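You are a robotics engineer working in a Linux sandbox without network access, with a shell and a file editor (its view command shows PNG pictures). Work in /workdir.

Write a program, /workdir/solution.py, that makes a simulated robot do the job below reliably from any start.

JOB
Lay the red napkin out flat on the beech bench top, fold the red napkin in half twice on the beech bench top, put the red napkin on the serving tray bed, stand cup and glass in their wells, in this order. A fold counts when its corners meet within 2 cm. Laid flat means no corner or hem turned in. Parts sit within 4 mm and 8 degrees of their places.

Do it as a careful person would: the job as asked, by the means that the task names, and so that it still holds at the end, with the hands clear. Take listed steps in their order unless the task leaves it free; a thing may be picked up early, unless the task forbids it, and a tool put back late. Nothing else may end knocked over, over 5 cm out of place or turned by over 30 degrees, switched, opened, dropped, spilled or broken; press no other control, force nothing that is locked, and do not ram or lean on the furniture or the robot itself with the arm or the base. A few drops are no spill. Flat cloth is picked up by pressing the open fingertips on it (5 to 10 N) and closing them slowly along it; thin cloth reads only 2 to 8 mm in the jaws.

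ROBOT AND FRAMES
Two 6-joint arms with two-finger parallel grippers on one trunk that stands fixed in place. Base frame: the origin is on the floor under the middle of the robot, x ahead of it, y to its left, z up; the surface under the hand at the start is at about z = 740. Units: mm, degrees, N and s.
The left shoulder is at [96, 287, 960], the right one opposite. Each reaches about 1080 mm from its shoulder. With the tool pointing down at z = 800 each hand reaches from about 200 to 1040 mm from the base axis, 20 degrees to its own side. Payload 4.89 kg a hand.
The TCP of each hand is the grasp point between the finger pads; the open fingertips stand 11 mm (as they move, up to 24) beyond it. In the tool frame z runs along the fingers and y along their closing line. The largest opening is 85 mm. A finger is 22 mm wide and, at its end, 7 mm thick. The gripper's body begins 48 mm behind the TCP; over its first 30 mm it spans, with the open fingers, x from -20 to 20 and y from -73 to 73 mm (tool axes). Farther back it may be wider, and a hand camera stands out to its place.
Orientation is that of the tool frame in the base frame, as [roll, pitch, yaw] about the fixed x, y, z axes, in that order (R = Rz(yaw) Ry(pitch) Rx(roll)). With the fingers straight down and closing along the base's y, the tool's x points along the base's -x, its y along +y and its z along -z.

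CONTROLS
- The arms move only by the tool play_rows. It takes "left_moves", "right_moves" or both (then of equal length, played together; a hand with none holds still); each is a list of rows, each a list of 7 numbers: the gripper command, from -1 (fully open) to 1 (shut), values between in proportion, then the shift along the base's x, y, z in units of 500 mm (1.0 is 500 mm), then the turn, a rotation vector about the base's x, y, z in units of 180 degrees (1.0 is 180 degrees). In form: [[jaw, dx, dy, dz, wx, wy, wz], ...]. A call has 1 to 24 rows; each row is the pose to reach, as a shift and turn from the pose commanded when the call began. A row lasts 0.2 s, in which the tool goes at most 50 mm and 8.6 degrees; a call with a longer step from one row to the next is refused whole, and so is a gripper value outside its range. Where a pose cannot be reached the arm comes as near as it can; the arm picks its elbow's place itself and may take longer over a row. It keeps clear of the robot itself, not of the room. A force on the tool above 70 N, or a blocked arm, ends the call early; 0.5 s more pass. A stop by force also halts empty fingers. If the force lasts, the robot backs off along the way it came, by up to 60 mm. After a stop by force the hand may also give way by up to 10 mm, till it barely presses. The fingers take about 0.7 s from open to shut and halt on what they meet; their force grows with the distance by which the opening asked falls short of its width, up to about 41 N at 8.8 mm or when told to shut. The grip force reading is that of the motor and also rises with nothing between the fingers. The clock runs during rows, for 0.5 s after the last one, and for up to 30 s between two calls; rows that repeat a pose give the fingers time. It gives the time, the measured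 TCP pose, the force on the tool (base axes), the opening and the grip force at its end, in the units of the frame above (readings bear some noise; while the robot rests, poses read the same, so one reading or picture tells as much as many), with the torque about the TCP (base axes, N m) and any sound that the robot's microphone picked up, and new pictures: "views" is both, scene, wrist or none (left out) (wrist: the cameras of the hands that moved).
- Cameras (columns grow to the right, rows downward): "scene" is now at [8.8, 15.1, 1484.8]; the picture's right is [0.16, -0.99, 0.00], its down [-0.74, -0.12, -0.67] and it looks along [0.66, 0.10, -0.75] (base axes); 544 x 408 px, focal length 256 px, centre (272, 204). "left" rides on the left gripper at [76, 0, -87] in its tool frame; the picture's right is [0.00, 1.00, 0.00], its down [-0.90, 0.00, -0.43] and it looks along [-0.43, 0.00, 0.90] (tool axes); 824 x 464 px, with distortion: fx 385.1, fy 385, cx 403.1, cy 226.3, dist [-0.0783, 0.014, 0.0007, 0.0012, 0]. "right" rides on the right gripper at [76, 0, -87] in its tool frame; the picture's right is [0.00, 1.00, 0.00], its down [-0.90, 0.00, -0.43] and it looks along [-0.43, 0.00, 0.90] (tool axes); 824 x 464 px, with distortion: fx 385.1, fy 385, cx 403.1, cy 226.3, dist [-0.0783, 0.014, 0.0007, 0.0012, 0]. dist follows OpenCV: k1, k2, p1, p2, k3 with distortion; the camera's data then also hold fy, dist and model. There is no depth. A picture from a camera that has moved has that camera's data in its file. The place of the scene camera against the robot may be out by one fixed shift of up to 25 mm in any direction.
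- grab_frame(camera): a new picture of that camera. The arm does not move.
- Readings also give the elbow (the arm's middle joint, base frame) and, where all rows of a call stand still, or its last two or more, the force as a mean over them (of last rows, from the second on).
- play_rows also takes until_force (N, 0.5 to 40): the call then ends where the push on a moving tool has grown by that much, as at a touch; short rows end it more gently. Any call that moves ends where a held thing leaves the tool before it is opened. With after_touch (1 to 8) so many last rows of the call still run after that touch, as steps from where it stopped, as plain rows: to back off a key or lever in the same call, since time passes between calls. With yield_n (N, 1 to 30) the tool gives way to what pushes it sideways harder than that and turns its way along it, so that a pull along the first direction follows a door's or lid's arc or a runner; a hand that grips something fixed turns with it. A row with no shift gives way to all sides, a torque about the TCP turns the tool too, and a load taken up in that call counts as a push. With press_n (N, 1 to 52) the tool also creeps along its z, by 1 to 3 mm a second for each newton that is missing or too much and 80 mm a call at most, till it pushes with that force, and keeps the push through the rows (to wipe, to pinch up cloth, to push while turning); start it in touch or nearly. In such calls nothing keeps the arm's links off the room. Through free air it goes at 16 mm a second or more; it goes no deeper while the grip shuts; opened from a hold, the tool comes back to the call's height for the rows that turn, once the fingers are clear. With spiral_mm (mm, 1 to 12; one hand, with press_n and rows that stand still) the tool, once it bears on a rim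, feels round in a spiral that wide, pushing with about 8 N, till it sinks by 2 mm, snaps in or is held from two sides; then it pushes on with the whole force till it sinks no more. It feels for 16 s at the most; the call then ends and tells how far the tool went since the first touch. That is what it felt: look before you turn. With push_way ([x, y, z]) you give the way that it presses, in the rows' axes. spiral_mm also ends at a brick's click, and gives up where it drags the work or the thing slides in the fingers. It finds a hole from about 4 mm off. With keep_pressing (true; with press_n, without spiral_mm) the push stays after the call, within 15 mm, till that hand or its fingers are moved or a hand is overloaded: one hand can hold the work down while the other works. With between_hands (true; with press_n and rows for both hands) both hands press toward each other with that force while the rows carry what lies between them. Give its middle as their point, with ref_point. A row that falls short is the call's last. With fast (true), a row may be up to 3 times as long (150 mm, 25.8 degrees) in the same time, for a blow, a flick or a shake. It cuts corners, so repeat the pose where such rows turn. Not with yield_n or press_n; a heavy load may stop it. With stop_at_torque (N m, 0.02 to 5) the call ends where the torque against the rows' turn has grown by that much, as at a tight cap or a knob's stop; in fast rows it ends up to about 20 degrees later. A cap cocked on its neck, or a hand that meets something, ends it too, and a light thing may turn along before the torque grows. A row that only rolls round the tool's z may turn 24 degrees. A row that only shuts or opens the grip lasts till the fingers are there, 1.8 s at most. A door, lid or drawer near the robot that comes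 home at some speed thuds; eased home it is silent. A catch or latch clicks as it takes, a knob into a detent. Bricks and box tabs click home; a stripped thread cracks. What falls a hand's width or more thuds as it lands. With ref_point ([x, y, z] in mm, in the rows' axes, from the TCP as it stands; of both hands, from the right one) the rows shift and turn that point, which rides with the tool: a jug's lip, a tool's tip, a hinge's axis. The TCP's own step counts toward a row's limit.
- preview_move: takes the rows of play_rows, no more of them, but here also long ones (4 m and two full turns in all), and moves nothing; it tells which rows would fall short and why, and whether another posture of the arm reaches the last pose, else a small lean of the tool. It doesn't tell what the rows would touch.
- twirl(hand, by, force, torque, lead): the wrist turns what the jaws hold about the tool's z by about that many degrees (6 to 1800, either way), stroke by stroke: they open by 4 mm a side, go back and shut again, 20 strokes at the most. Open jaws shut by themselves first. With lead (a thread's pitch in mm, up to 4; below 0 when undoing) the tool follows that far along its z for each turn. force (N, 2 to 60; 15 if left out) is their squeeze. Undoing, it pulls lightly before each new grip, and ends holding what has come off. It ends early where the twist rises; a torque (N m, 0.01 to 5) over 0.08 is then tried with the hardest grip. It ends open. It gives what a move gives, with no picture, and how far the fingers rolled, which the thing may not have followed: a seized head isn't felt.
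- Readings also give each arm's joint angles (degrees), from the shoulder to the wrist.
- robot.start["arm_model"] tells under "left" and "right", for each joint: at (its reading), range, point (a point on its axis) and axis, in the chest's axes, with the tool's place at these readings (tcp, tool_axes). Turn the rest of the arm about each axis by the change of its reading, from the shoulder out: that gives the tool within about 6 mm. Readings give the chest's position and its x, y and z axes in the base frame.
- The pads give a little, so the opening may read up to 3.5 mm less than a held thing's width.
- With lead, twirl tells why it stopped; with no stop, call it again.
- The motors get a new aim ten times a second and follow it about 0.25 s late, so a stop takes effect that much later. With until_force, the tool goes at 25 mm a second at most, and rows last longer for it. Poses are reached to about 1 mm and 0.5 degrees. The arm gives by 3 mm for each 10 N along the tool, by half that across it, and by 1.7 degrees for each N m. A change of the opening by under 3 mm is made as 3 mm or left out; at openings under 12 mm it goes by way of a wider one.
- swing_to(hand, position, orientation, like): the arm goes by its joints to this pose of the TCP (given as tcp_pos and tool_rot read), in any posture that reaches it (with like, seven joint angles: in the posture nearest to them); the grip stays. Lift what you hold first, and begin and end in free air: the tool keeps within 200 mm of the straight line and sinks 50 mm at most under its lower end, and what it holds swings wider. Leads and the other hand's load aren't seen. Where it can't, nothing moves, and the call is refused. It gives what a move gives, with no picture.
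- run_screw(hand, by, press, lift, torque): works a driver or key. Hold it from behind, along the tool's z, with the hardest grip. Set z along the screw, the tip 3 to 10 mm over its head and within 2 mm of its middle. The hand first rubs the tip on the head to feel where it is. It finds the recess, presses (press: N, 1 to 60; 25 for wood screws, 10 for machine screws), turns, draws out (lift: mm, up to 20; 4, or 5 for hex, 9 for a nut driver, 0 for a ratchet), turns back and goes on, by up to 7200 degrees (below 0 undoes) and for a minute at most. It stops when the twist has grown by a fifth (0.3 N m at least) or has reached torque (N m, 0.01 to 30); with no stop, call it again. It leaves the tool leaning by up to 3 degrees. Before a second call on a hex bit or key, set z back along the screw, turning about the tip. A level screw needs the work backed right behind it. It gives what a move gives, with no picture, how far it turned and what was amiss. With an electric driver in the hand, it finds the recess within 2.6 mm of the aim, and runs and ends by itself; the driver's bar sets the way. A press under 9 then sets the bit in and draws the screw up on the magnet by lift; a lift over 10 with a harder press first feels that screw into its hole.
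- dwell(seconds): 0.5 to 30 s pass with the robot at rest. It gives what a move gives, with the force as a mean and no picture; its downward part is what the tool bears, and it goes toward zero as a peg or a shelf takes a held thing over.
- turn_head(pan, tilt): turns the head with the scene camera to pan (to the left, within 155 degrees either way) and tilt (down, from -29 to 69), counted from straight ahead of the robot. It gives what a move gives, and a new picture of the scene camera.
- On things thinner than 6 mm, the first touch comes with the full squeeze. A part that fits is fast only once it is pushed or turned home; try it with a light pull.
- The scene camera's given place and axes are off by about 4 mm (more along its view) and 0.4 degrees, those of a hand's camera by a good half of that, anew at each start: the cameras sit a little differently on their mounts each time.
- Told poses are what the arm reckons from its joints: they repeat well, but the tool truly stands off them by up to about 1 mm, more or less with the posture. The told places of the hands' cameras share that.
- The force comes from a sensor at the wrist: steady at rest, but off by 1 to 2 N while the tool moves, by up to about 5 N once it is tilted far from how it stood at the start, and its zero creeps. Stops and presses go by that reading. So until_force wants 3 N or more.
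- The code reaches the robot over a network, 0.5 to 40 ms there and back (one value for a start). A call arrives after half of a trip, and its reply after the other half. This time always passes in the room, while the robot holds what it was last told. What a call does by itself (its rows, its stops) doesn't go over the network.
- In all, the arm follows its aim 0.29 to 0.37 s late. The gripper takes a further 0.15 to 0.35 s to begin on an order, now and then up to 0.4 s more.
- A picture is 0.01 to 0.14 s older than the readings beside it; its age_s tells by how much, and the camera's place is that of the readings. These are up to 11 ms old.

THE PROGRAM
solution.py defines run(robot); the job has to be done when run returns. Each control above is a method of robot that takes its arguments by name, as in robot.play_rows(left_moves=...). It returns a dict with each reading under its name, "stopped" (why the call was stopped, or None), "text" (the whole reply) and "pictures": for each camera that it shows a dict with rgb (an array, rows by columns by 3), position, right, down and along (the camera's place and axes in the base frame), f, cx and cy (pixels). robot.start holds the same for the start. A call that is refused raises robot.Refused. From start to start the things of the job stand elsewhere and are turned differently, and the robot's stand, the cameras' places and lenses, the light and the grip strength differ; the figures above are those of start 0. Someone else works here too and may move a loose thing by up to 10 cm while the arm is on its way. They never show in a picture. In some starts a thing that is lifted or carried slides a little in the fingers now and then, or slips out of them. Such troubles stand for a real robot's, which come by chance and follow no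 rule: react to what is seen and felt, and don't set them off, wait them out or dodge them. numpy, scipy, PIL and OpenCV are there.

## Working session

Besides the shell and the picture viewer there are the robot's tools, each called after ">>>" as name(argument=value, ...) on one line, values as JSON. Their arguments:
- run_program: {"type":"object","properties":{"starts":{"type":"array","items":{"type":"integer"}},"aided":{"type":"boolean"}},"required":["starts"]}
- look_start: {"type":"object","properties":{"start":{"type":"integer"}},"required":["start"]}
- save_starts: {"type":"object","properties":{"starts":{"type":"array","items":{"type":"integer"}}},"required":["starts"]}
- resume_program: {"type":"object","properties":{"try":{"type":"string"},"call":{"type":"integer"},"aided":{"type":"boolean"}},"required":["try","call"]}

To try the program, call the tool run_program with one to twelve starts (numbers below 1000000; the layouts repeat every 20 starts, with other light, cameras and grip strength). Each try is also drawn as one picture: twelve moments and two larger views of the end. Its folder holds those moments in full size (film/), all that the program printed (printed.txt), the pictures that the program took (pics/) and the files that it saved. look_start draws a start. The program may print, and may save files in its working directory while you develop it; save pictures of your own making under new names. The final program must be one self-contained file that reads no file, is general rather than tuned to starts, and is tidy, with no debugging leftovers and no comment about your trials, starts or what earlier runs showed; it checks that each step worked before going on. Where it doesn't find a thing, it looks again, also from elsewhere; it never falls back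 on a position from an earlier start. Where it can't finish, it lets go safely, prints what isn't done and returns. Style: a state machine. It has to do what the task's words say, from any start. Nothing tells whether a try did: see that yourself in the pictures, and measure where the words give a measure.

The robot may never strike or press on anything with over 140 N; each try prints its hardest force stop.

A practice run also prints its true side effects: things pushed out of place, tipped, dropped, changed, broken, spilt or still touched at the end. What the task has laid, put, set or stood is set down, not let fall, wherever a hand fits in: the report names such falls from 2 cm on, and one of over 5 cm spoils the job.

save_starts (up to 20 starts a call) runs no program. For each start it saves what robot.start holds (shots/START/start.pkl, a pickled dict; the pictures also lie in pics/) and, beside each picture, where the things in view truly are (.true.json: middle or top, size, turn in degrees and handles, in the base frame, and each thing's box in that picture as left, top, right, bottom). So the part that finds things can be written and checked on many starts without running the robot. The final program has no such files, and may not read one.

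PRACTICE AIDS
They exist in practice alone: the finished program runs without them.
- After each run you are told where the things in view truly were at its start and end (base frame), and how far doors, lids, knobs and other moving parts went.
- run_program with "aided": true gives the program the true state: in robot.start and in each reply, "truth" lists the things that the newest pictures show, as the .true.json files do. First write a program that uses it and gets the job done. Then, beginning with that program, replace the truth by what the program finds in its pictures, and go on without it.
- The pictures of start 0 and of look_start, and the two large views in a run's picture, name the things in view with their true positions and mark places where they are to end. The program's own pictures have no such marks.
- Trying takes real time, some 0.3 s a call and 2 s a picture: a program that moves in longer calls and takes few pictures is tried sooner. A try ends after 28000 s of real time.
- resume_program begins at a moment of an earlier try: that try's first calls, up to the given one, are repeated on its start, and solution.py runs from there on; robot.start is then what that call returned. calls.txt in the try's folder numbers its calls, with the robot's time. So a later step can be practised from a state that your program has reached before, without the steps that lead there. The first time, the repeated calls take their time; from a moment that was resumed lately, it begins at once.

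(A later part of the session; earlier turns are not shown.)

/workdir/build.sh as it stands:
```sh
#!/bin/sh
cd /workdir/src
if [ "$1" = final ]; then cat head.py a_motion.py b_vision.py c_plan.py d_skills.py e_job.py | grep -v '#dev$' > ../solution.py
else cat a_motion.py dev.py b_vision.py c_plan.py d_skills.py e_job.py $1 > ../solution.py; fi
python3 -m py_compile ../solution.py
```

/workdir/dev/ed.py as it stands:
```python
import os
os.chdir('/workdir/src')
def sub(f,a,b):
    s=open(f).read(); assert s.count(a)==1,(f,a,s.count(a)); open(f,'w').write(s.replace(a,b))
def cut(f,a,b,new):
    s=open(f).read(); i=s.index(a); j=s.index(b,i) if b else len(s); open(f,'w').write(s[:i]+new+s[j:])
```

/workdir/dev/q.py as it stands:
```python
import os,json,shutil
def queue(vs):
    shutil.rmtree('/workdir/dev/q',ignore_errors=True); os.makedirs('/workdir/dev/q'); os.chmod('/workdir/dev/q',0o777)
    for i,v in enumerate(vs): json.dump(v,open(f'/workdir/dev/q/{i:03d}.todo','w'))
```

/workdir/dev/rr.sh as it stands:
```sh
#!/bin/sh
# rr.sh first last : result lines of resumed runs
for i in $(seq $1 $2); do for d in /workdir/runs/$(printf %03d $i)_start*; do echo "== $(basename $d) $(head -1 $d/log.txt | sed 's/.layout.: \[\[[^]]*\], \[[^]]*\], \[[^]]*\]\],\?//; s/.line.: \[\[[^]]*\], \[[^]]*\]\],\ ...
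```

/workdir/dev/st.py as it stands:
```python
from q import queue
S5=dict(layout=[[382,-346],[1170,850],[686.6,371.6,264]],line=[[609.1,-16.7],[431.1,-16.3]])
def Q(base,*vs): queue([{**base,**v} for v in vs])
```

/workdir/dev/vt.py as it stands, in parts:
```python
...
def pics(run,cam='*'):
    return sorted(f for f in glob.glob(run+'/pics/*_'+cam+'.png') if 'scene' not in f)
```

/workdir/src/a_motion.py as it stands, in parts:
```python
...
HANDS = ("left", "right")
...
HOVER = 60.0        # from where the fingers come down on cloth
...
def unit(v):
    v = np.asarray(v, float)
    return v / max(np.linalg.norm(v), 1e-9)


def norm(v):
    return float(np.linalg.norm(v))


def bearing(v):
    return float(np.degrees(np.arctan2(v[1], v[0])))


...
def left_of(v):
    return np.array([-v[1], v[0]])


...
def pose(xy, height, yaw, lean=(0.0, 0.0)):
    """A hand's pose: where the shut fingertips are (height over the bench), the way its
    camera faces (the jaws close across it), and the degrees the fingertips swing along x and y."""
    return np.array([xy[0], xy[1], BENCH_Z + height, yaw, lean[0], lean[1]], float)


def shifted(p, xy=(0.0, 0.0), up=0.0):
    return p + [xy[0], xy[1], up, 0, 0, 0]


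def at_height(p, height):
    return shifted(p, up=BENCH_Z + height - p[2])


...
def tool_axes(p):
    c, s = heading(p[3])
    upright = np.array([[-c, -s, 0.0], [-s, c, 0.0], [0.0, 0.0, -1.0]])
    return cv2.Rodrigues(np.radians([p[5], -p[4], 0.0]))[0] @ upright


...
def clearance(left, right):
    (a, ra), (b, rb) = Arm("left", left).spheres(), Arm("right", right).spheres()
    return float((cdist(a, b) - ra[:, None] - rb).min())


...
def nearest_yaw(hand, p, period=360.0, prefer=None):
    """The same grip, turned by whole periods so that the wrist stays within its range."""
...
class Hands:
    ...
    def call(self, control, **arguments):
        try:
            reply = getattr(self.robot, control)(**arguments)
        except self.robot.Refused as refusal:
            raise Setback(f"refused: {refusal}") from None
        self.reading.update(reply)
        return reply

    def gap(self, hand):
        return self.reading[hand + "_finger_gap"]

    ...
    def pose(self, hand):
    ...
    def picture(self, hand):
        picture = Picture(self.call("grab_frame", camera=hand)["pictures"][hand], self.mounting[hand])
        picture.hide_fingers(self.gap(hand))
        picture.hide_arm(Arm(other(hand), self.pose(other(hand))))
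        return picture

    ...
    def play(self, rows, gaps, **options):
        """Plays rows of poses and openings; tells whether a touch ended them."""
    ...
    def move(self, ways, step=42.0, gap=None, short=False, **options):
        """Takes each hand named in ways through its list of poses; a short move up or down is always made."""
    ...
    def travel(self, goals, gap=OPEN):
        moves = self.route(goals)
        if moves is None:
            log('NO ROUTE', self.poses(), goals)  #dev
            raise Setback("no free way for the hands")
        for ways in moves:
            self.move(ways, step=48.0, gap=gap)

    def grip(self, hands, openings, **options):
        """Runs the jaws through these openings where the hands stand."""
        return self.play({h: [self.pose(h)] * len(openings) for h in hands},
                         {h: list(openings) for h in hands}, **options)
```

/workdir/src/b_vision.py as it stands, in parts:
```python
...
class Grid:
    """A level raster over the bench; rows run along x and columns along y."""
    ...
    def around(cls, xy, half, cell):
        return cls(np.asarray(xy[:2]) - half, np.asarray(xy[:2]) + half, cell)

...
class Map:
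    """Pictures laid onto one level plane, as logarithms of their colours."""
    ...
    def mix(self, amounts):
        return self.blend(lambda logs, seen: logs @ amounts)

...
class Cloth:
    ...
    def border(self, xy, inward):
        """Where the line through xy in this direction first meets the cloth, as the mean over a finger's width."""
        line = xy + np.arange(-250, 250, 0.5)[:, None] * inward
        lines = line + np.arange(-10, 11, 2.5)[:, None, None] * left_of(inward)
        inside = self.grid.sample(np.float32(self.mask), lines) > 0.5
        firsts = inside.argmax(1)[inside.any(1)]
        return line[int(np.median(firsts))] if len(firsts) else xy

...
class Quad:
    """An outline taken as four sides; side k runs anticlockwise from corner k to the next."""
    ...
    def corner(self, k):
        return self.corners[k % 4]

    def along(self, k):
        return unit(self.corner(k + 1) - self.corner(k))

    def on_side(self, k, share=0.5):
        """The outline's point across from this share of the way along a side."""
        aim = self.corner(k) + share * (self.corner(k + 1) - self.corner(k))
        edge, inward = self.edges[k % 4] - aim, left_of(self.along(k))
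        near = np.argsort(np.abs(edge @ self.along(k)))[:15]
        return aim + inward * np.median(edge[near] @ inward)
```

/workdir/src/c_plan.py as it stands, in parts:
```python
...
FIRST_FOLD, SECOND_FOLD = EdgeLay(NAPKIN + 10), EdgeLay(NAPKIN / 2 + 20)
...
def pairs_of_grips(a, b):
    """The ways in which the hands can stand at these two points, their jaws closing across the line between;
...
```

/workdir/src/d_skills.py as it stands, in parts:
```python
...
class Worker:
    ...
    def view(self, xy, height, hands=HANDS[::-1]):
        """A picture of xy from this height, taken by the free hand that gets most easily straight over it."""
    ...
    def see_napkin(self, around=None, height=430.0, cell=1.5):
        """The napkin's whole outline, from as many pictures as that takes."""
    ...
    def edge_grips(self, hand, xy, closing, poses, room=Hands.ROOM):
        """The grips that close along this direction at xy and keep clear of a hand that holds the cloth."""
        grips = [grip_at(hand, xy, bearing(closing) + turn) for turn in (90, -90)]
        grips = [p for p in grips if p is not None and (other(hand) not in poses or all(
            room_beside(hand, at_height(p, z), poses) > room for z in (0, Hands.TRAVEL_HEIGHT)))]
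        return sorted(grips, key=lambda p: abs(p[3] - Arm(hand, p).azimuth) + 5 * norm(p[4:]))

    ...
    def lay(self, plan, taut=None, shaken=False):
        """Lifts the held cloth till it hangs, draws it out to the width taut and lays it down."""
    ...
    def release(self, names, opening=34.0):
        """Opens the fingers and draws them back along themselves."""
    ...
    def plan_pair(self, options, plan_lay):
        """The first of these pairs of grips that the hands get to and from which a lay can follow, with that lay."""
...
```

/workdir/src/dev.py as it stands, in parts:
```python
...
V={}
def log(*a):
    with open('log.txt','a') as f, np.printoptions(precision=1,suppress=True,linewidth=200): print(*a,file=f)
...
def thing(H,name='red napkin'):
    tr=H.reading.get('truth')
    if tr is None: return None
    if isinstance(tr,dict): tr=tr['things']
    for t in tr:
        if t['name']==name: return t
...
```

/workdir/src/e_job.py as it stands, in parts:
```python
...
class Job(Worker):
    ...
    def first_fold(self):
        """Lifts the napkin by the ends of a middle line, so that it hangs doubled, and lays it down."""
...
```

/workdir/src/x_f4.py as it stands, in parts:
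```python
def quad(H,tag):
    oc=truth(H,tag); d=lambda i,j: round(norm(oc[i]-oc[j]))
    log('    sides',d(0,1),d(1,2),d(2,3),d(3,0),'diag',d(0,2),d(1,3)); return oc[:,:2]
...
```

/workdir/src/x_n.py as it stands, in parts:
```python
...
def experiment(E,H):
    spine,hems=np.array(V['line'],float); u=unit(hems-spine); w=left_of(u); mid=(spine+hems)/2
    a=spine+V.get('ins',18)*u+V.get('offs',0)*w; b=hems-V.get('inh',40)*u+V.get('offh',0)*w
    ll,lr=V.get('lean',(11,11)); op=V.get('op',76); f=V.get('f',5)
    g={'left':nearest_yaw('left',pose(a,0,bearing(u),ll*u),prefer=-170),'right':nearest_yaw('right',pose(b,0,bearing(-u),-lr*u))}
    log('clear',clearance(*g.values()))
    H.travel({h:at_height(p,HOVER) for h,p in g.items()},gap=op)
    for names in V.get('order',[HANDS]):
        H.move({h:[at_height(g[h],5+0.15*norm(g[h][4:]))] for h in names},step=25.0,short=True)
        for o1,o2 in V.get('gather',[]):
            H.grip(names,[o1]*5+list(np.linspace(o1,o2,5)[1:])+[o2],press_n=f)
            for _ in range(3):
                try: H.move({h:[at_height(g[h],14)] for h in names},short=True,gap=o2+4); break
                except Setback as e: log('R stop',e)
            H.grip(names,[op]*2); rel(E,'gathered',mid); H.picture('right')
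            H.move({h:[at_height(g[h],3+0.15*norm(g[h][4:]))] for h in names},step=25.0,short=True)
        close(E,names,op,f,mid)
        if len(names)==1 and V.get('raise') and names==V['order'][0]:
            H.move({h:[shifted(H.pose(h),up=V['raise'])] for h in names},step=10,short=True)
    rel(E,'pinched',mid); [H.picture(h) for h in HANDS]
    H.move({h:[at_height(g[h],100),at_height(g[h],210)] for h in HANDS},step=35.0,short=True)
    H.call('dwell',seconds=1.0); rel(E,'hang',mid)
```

View /workdir/dev/m.png

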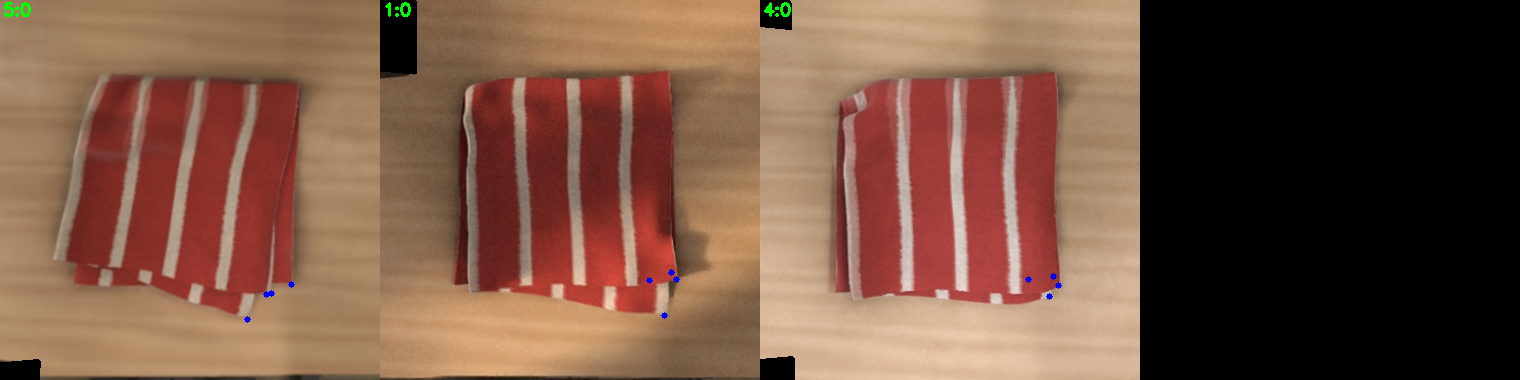

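```bash
cd /workdir/dev; PYTHONPATH=. python3 - <<'E'
from ed import *
sub('x_n.py',"""            H.move({h:[shifted(H.pose(h),up=12)] for h in names},short=True)
""","""            for _ in range(3):
                try: H.move({h:[at_height(g[h],14)] for h in names},short=True,gap=o2+4); break
                except Setback as e: log('R stop',e)
""")
E
cd ..; ./build.sh "x_r.py x_n.py"; cd dev; python3 -c "
from st import *
Q(S5,dict(op=84,gather=[[84,48]],f=6,cs=9),dict(op=84,gather=[[84,40]],f=6,cs=9,free=4,inh=28))"
cat > cr.py <<'E'
# cr.py run:hand:count ... : crops of the last hand pictures
import cv2,glob,sys,numpy as np,os
ims=[]
for a in sys.argv[1:]:
    r,h,n=a.split(':')
    for f in sorted(glob.glob(f'/workdir/runs/{r}_start*/pics/*{h}.png'))[-int(n):]:
        im=cv2.imread(f); im=np.ascontiguousarray(im[130:464,200:610] if not os.environ.get('FULL') else cv2.resize(im,None,fx=.6,fy=.6,interpolation=cv2.INTER_AREA)); cv2.putText(im,r+' '+f[-13:-4],(3,15),0,0.55,(0,255,0),2); ims.append(im)
n=int(os.environ.get('COLS',4))
while len(ims)%n: ims.append(ims[0]*0)
cv2.imwrite('/workdir/dev/m.png',np.vstack([np.hstack(ims[i:i+n]) for i in range(0,len(ims),n)]))
E
```

```text
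(no output)
```

>>> resume_program(try="072_start5", call=127, aided=true)

```text
start 5: the program ran to its end; ended at 289 s after 15 calls; force stops 0; side effects: et napkin is still touched; picture: runs/080_start5/film.png
truly, at the start (base frame, mm): red napkin middle [772.0, -211.0, 748.0], its own corners [[718.0, -84.0, 741.0], [820.0, -265.0, 754.0], [783.0, -164.0, 754.0], [899.0, -204.0, 749.0]], 36% lying open; beech bench top top [780.0, 250.0, 740.0], turned 90.0 degrees; serving tray bed top [693.0, 411.0, 746.0], turned 174.0 degrees; serving tray middle [689.0, 369.0, 747.0], turned 174.0 degrees; orange demitasse cup middle [476.0, -78.0, 767.0], turned -5.0 degrees; small water glass middle [536.0, -266.0, 778.0], turned 125.0 degrees; almond cookie box middle [485.0, -420.0, 759.0], turned -3.0 degrees; sugar cube box middle [608.0, -470.0, 755.0], turned -87.0 degrees; shipping label middle [725.0, -475.0, 815.0], turned -90.0 degrees; ground coffee pack middle [485.0, -515.0, 760.0], turned 2.0 degrees
truly, at the end (base frame, mm): red napkin middle [555.0, -18.0, 868.0], its own corners [[570.0, 14.0, 741.0], [442.0, -8.0, 812.0], [464.0, -12.0, 797.0], [607.0, -34.0, 741.0]], 10% lying open; beech bench top top [780.0, 250.0, 740.0], turned 90.0 degrees; serving tray bed top [693.0, 411.0, 746.0], turned 174.0 degrees; serving tray middle [689.0, 369.0, 747.0], turned 174.0 degrees
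```

>>> resume_program(try="072_start5", call=127, aided=true)

```text
start 5: the program ran to its end; ended at 298 s after 17 calls; force stops 0; side effects: et napkin is still touched; picture: runs/081_start5/film.png
truly, at the start (base frame, mm): red napkin middle [772.0, -211.0, 748.0], its own corners [[718.0, -84.0, 741.0], [820.0, -265.0, 754.0], [783.0, -164.0, 754.0], [899.0, -204.0, 749.0]], 36% lying open; beech bench top top [780.0, 250.0, 740.0], turned 90.0 degrees; serving tray bed top [693.0, 411.0, 746.0], turned 174.0 degrees; serving tray middle [689.0, 369.0, 747.0], turned 174.0 degrees; orange demitasse cup middle [476.0, -78.0, 767.0], turned -5.0 degrees; small water glass middle [536.0, -266.0, 778.0], turned 125.0 degrees; almond cookie box middle [485.0, -420.0, 759.0], turned -3.0 degrees; sugar cube box middle [608.0, -470.0, 755.0], turned -87.0 degrees; shipping label middle [725.0, -475.0, 815.0], turned -90.0 degrees; ground coffee pack middle [485.0, -515.0, 760.0], turned 2.0 degrees
truly, at the end (base frame, mm): red napkin middle [541.0, -18.0, 885.0], its own corners [[544.0, -27.0, 756.0], [455.0, -8.0, 814.0], [454.0, -14.0, 803.0], [526.0, -47.0, 761.0]], 9% lying open; beech bench top top [780.0, 250.0, 740.0], turned 90.0 degrees; serving tray bed top [693.0, 411.0, 746.0], turned 174.0 degrees; serving tray middle [689.0, 369.0, 747.0], turned 174.0 degrees
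```

```bash
cd /workdir/dev; ls ../runs | tail -3; ./rr.sh 80 81; python3 cr.py 073:right:5 080:right:2 080:left:1 081:right:2 081:left:1
```

```text
079_start5
080_start5
081_start5
== 080_start5 {  'op': 84, 'gather': [[84, 48]], 'f': 6, 'cs': 9}
clear 37.39231391201879
R gathered [[-80, 172, 1], [-81, 164, 3], [-74, -172, 1], [-75, -165, 1]] max 345.0 gaps [84.0, 84.3] Fz [0.4, 0.4] M [0.0, -0.08]
R pinched [[-84, 143, 1], [-84, 134, 2], [-77, -143, 1], [-77, -136, 1]] max 287.0 gaps [8.1, 9.9] Fz [5.8, 6.4] M [-0.03, -0.03]
R hang [[49, 30, 1], [-78, 8, 72], [-56, 4, 57], [86, -17, 1]] max 181.0 gaps [7.2, 9.3] Fz [0.6, 0.3] M [-0.03, -0.01]
== 081_start5 {  'op': 84, 'gather': [[84, 40]], 'f': 6, 'cs': 9, 'free': 4, 'inh': 28}
clear 48.12745495524615
R gathered [[-79, 167, 1], [-80, 159, 3], [-80, -163, 1], [-80, -156, 1]] max 331.0 gaps [84.0, 84.9] Fz [0.5, -0.2] M [-0.05, -0.11]
R pinched [[-71, 144, 1], [-72, 135, 2], [-79, -138, 1], [-76, -132, 1]] max 283.0 gaps [3.9, 9.9] Fz [0.9, 1.6] M [0.05, -0.07]
R hang [[23, -10, 16], [-65, 8, 74], [-66, 2, 63], [5, -30, 21]] max 108.0 gaps [3.6, 9.6] Fz [0.4, -0.5] M [0.04, -0.01]
```

View /workdir/dev/m.png

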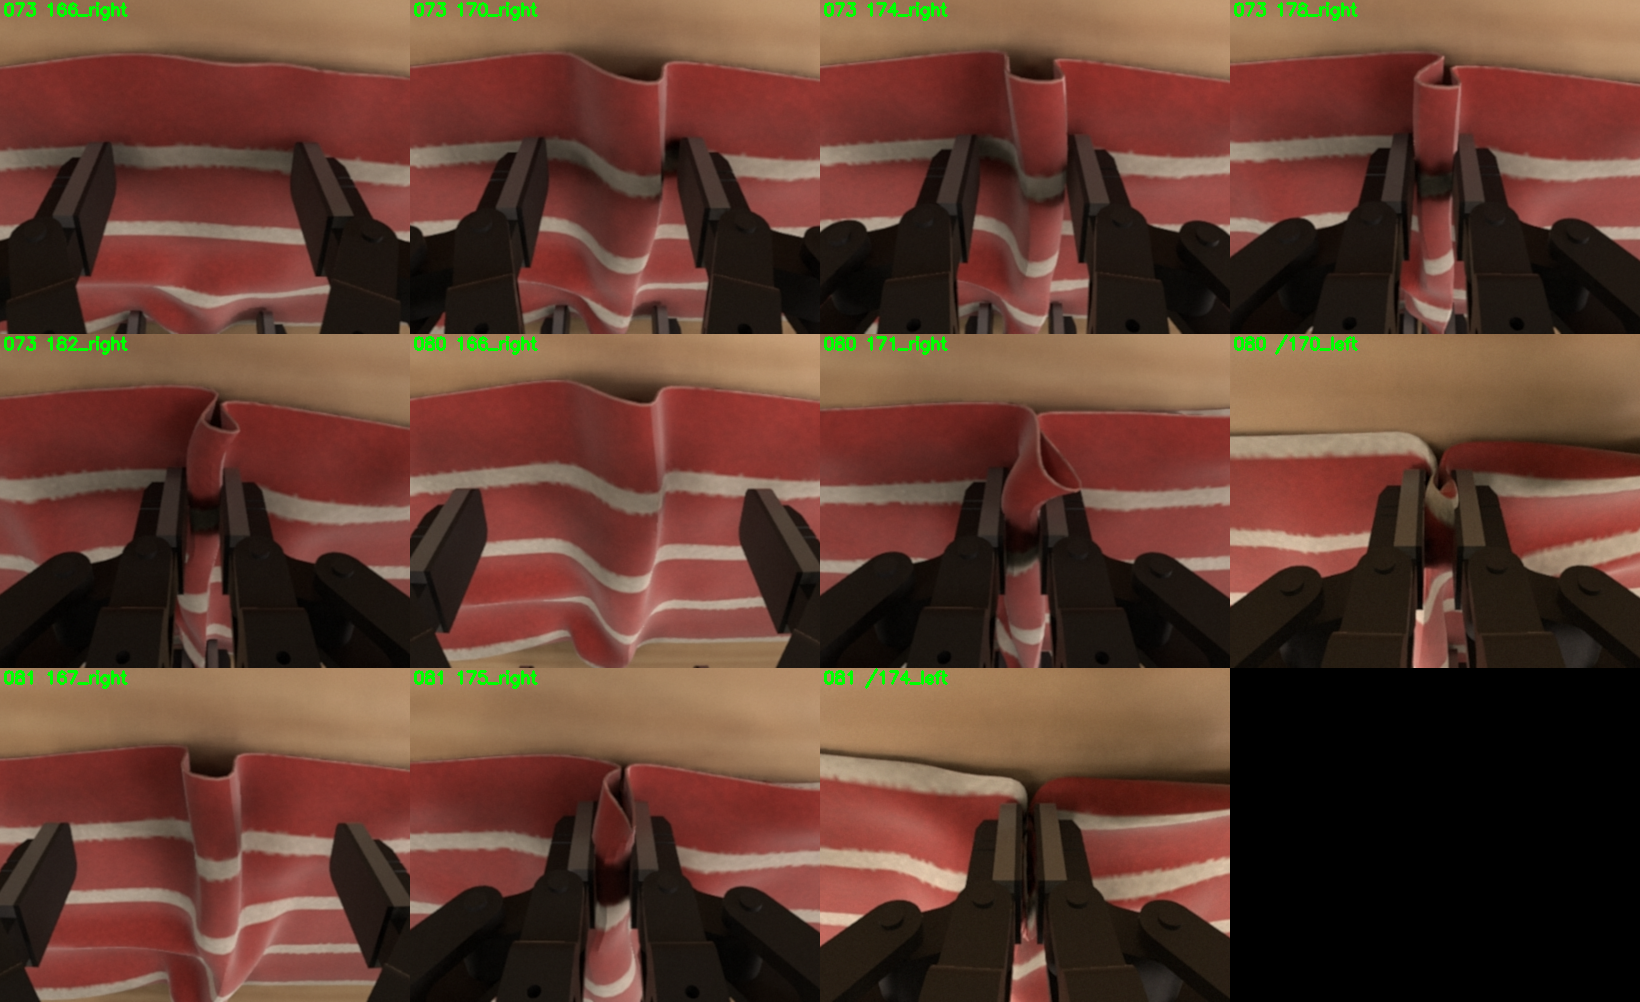

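```bash
cd /workdir/src; cat > x_o.py <<'E'
def rel(E,tag,mid):
    H=E.hands; H.call('grab_frame',camera='scene'); n=thing(H)
    if n is None: log('R',tag,'unseen'); return
    oc=np.array(n['own_corners'],float); D=cdist(oc,oc)
    log('R',tag,(oc-[mid[0],mid[1],740]).astype(int).tolist(),'max',D.max().round(),'top',n['top_z']-740,'gaps',[H.gap(h) for h in HANDS],'F',[H.reading[h+'_force'] for h in HANDS],'r',H.pose('right')[:3].round()-[mid[0],mid[1],740])
def standing(p,op,up=0.0):
    lean=norm(p[4:]); q=at_height(p,11*np.sin(np.radians(lean))+2+up); q[:3]+=tool_axes(p)[:,2]*13*(op/85)**2.4; return q
def tolerant(f):
    for _ in range(3):
        try: return f()
        except Setback as e: log('R stop',e)
def stroke(H,names,o1,o2,f):
    H.grip(names,[o1]*5+list(np.linspace(o1,o2,2+int((o1-o2)/V.get('cs',9)))[1:])+[o2],press_n=f)
def squeeze(H,names,free):
    if free: tolerant(lambda: H.move({h:[shifted(H.pose(h),up=free)] for h in names},short=True)); H.grip(names,[0]*3)
    else: H.grip(names,[0]*5,press_n=V.get('f',5))
def experiment(E,H):
    spine,hems=np.array(V['line'],float); u=unit(hems-spine); w=left_of(u); mid=(spine+hems)/2
    lam=V.get('lam',45); f=V.get('f',5); op=V.get('op',84); g1=V.get('g1',35)
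    a=spine+V.get('ins',18)*u; b=hems-(V.get('d',15)+11*np.cos(np.radians(lam)))*u
    g={'left':nearest_yaw('left',pose(a,0,bearing(u)),prefer=-170),'right':nearest_yaw('right',pose(b,0,bearing(-u),-lam*u))}
    log('clear',clearance(*g.values()))
    H.travel({h:at_height(p,HOVER) for h,p in g.items()},gap=op)
    H.move({h:[standing(g[h],op,3)] for h in HANDS},step=25.0,short=True)
    stroke(H,HANDS,op,g1,f); rel(E,'first',mid)
    stroke(H,['left'],g1,12,f); squeeze(H,['left'],4)
    for o1,o2 in V.get('more',[(84,12)]):
        tolerant(lambda: H.move({'right':[standing(g['right'],g1,8)]},short=True,gap=H.jaw['right']+4))
        H.move({'right':[standing(g['right'],o1,8)]*2},short=True,gap=o1); H.picture('right')
        H.move({'right':[standing(g['right'],o1,2)]},short=True)
        stroke(H,['right'],o1,o2,f); rel(E,'more',mid)
    H.picture('right'); squeeze(H,['right'],V.get('free',0))
    rel(E,'pinched',mid); [H.picture(h) for h in HANDS]
    dz={'left':0,'right':V.get('dz',-14)}
    H.move({h:[at_height(g[h],100+dz[h]),at_height(g[h],210+dz[h])] for h in HANDS},step=35.0,short=True)
    H.call('dwell',seconds=1.0); rel(E,'hang',mid)
E
cd ..; ./build.sh "x_r.py x_o.py"; cd dev; python3 -c "
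from st import *
Q(S5,dict(),dict(d=10,g1=24,free=4,dz=-20))"
```

```text
(no output)
```

>>> resume_program(try="072_start5", call=127, aided=true)

```text
start 5: the program ran to its end; ended at 302 s after 21 calls; force stops 0; side effects: et napkin is still touched; picture: runs/082_start5/film.png
truly, at the start (base frame, mm): red napkin middle [772.0, -211.0, 748.0], its own corners [[718.0, -84.0, 741.0], [820.0, -265.0, 754.0], [783.0, -164.0, 754.0], [899.0, -204.0, 749.0]], 36% lying open; beech bench top top [780.0, 250.0, 740.0], turned 90.0 degrees; serving tray bed top [693.0, 411.0, 746.0], turned 174.0 degrees; serving tray middle [689.0, 369.0, 747.0], turned 174.0 degrees; orange demitasse cup middle [476.0, -78.0, 767.0], turned -5.0 degrees; small water glass middle [536.0, -266.0, 778.0], turned 125.0 degrees; almond cookie box middle [485.0, -420.0, 759.0], turned -3.0 degrees; sugar cube box middle [608.0, -470.0, 755.0], turned -87.0 degrees; shipping label middle [725.0, -475.0, 815.0], turned -90.0 degrees; ground coffee pack middle [485.0, -515.0, 760.0], turned 2.0 degrees
truly, at the end (base frame, mm): red napkin middle [534.0, -16.0, 889.0], its own corners [[449.0, -18.0, 795.0], [445.0, -10.0, 810.0], [476.0, -17.0, 791.0], [483.0, -17.0, 791.0]], 7% lying open; beech bench top top [780.0, 250.0, 740.0], turned 90.0 degrees; serving tray bed top [693.0, 411.0, 746.0], turned 174.0 degrees; serving tray middle [689.0, 369.0, 747.0], turned 174.0 degrees; orange demitasse cup middle [433.0, 457.0, 767.0], turned 34.0 degrees; almond cookie box middle [485.0, -420.0, 759.0], turned -3.0 degrees
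```

>>> resume_program(try="072_start5", call=127, aided=true)

```text
start 5: the program ran to its end; ended at 306 s after 22 calls; force stops 0; side effects: et napkin is still touched; picture: runs/083_start5/film.png
truly, at the start (base frame, mm): red napkin middle [772.0, -211.0, 748.0], its own corners [[718.0, -84.0, 741.0], [820.0, -265.0, 754.0], [783.0, -164.0, 754.0], [899.0, -204.0, 749.0]], 36% lying open; beech bench top top [780.0, 250.0, 740.0], turned 90.0 degrees; serving tray bed top [693.0, 411.0, 746.0], turned 174.0 degrees; serving tray middle [689.0, 369.0, 747.0], turned 174.0 degrees; orange demitasse cup middle [476.0, -78.0, 767.0], turned -5.0 degrees; small water glass middle [536.0, -266.0, 778.0], turned 125.0 degrees; almond cookie box middle [485.0, -420.0, 759.0], turned -3.0 degrees; sugar cube box middle [608.0, -470.0, 755.0], turned -87.0 degrees; shipping label middle [725.0, -475.0, 815.0], turned -90.0 degrees; ground coffee pack middle [485.0, -515.0, 760.0], turned 2.0 degrees
truly, at the end (base frame, mm): red napkin middle [542.0, -11.0, 889.0], its own corners [[485.0, -16.0, 786.0], [470.0, -3.0, 807.0], [486.0, -20.0, 782.0], [496.0, -16.0, 778.0]], 9% lying open; beech bench top top [780.0, 250.0, 740.0], turned 90.0 degrees; serving tray bed top [693.0, 411.0, 746.0], turned 174.0 degrees; serving tray middle [689.0, 369.0, 747.0], turned 174.0 degrees; orange demitasse cup middle [433.0, 457.0, 767.0], turned 34.0 degrees; almond cookie box middle [485.0, -420.0, 759.0], turned -3.0 degrees
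```

```bash
cd /workdir/dev; ./rr.sh 82 83; python3 cr.py 082:right:3 082:left:1 083:right:3 083:left:1
```

```text
== 082_start5 { }
clear 124.84762351285579
R first [[-75, 157, 1], [-76, 148, 2], [-71, -156, 1], [-73, -149, 1]] max 314.0 top 34.0 gaps [35.1, 33.9] F [[-0.1, -0.7, 5.9], [2.7, -1.1, 12.8]] r [-56.1  -0.5   8. ]
R more [[-94, 119, 1], [-93, 110, 2], [-77, -115, 1], [-69, -120, 2]] max 241.0 top 43.0 gaps [3.3, 12.9] F [[0.0, 0.1, 0.7], [2.4, 1.7, 10.9]] r [-59.1   0.5   9. ]
R pinched [[-95, 118, 1], [-93, 109, 2], [-79, -114, 1], [-69, -120, 2]] max 240.0 top 45.0 gaps [3.3, 10.5] F [[0.2, 0.3, 0.7], [1.4, 2.2, 9.1]] r [-59.1   0.5   9. ]
R hang [[-71, -1, 55], [-75, 6, 70], [-44, 0, 51], [-37, 0, 51]] max 43.0 top 239.0 gaps [3.3, 10.5] F [[0.8, 0.2, -0.4], [0.5, 0.9, 0.8]] r [-67.1  -0.5 193. ]
== 083_start5 {  'd': 10, 'g1': 24, 'free': 4, 'dz': -20}
clear 129.29061627095652
R first [[-77, 151, 1], [-77, 142, 2], [-70, -150, 1], [-72, -143, 1]] max 302.0 top 32.0 gaps [24.0, 24.9] F [[0.3, -0.3, 4.5], [2.2, 0.9, 12.5]] r [-62.1   0.5   9. ]
R more [[-75, 147, 1], [-79, 128, 2], [-57, -144, 1], [-53, -143, 1]] max 293.0 top 36.0 gaps [3.6, 10.8] F [[-0.1, -0.1, 0.8], [0.2, 1.5, 7.6]] r [-63.1   0.5   8. ]
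R pinched [[-78, 143, 1], [-86, 114, 2], [-56, -145, 1], [-53, -143, 1]] max 290.0 top 41.0 gaps [3.6, 3.6] F [[-0.4, 0.2, 1.3], [1.3, 1.0, 1.4]] r [-64.1  -0.5   9. ]
R hang [[-35, 0, 46], [-50, 13, 67], [-34, -3, 42], [-24, 0, 38]] max 41.0 top 240.0 gaps [3.6, 3.6] F [[-0.9, -0.4, 0.2], [1.4, 0.8, 0.9]] r [-71.1  -0.5 190. ]
```

View /workdir/dev/m.png

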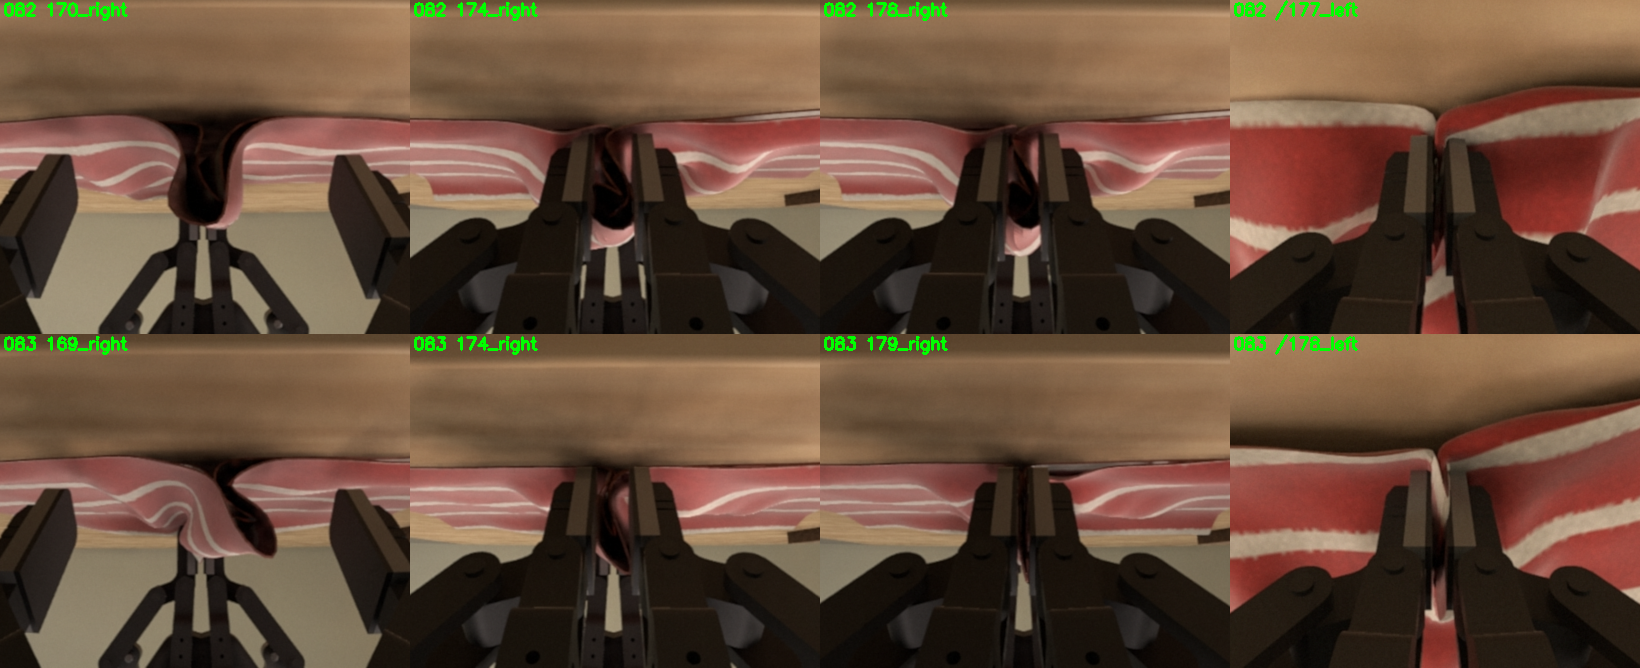

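```bash
cd /workdir; grep -h calibrated runs/072_start{5,11,1,4}/log.txt; cd src; cat > x_q.py <<'E'
def rel(E,tag,mid=(0,0)):
    H=E.hands; H.call('grab_frame',camera='scene'); n=thing(H)
    if n is None: log('R',tag,'unseen'); return
    oc=np.array(n['own_corners'],float); D=cdist(oc,oc)
    log('R',tag,(oc-[mid[0],mid[1],740]).astype(int).tolist(),'pairs',np.sort(D[np.triu_indices(4,1)])[[0,1,5]].round(),'top',n['top_z']-740,'gaps',[H.gap(h) for h in HANDS])
def tolerant(f):
    for _ in range(3):
        try: return f()
        except Setback as e: log('R stop',e)
def keep(E,name,half,px=500):
    g=Grid.around(E.cloth.centre,half,2*half/px); m=Map(E.pics,g,3.)
    im=np.dstack([np.exp(m.mix(np.float32(v)))-6 for v in np.eye(3)[::-1]]).clip(0,255).astype(np.uint8); cv2.imwrite(name+'.png',im[::-1,::-1][:px,:px])
def see(E,name,height,half,cell=1.0):
    E.pics=[]; view=E.view
    E.view=lambda *a,**k: (E.pics.append(view(*a,**k)),E.pics[-1])[1]
    E.cloth=E.see_napkin(height=height,cell=cell); E.view=view; E.quad=Quad(E.cloth); keep(E,name,half); rel(E,name)
    q=E.quad; log('R quad',q.sides,'blunt',q.bluntness,'dents',q.dents)
def begin(E):
    for h,m in zip(HANDS,V['mount']): E.hands.mounting[h]=np.r_[m[:2],np.radians(m[2:])]
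    E.oc('start')
def pinch2(E,g,ops,f,free):
    H=E.hands; names=list(g)
    top=max(ops.values())
    H.travel({h:at_height(p,HOVER) for h,p in g.items()},gap=top)
    low={h:at_height(p,5+0.15*norm(p[4:])-13*(ops[h]/85)**2.4*0) for h,p in g.items()}
    H.play({h:[at_height(g[h],30),low[h],low[h]] for h in names},{h:[ops[h]]*3 for h in names}); 
    n=int((top-12)/8)+1
    gaps={h:[ops[h]]*5+list(np.linspace(ops[h],12,n+1)[1:])+([] if free else [0]*5) for h in names}
    H.play({h:[H.pose(h)]*len(gaps[h]) for h in names},gaps,press_n=f)
    if free:
        tolerant(lambda: H.move({h:[shifted(H.pose(h),up=free)] for h in names},short=True)); H.grip(names,[0]*3)
    H.holding.update({h:'napkin' for h in names})
def dent(E):
    H=E.hands; q=E.quad; k=int(np.argmax([left_of(q.along(k))[0] for k in range(4)])); n=left_of(q.along(k))
    op,inset=V.get('dop',52),V.get('din',20)
    p=E.edge_grips('right',q.on_side(k)+inset*n,n,{})[0]
    H.travel({'right':at_height(p,HOVER)},gap=op); H.move({'right':[at_height(p,5)]},step=25.0)
    gaps=[op]*5+list(np.arange(op-8,11,-8))+[0]*3; shift=np.clip((op-np.array([op]+gaps[:-1],float))/2,0,op/2)*V.get('follow',1)
    s=H.pose('right'); H.play({'right':[shifted(s,d*n) for d in shift]},{'right':gaps},press_n=6); H.picture('right')
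    H.move({'right':[shifted(H.pose('right'),up=4)]*3},gap=16,short=True); tolerant(lambda: H.move({'right':[at_height(H.pose('right'),HOVER)]},short=True))
def f2(E):
    H=E.hands; quad=E.quad; k=int(np.argmin([left_of(quad.along(k))[0] for k in range(4)]))
    across,middle=left_of(unit(quad.along(k)-quad.along(k+2))),(quad.corner(k+2)+quad.corner(k+3))/2
    spine,hems=(E.cloth.border(middle,way*across) for way in (1,-1)); u=unit(hems-spine); w=left_of(u)
    log('R line',spine,hems)
    a,b=spine+V.get('ins',14)*u+V.get('offs',0)*w,hems-V.get('inh',2)*u+V.get('offh',0)*w
    grips,plan=E.plan_pair([g for g in pairs_of_grips(a,b) if norm(g['left'][:2]-a)<1],lambda g: SECOND_FOLD.plan(E.layout,g,lambda c:True))
    pinch2(E,grips,{'left':V.get('ops',48),'right':V.get('oph',48)},V.get('f',6),V.get('free',0)); rel(E,'pinched',(spine+hems)/2); [H.picture(h) for h in HANDS]
    E.lay(plan); E.release(HANDS,30); see(E,'f2',320,150)
def experiment(E,H):
    begin(E)
    if V.get('from','flat')=='flat':
        see(E,'flat',430,240,1.5); dent(E); E.doubted=True; E.first_fold()
    see(E,'f1',380,220); f2(E)
E
cd ..; ./build.sh "x_r.py x_q.py"
```

```text
calibrated left [619.  258.3  -1.9   0.8] [0.2 0.3] misfit 0.14
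calibrated right [ 536.7 -266.4    0.1   -1. ] [0.  0.1] misfit 0.2
calibrated left [453.8 320.7  -2.1  -0.1] [ 0.1 -0.1] misfit 0.16
calibrated right [ 443.  -356.    -0.2   -2.1] [-0.1 -0.2] misfit 0.06
calibrated left [532.5 431.4   1.8  -0. ] [0.2 0.1] misfit 0.18
calibrated right [ 412.7 -319.7    0.3   -0.5] [-0.1  0.2] misfit 0.08
calibrated left [582.9 385.3  -0.1  -2.8] [ 0.2 -0.1] misfit 0.07
calibrated right [ 625.5 -195.8    0.9    1.3] [-0.1  0. ] misfit 0.06
```

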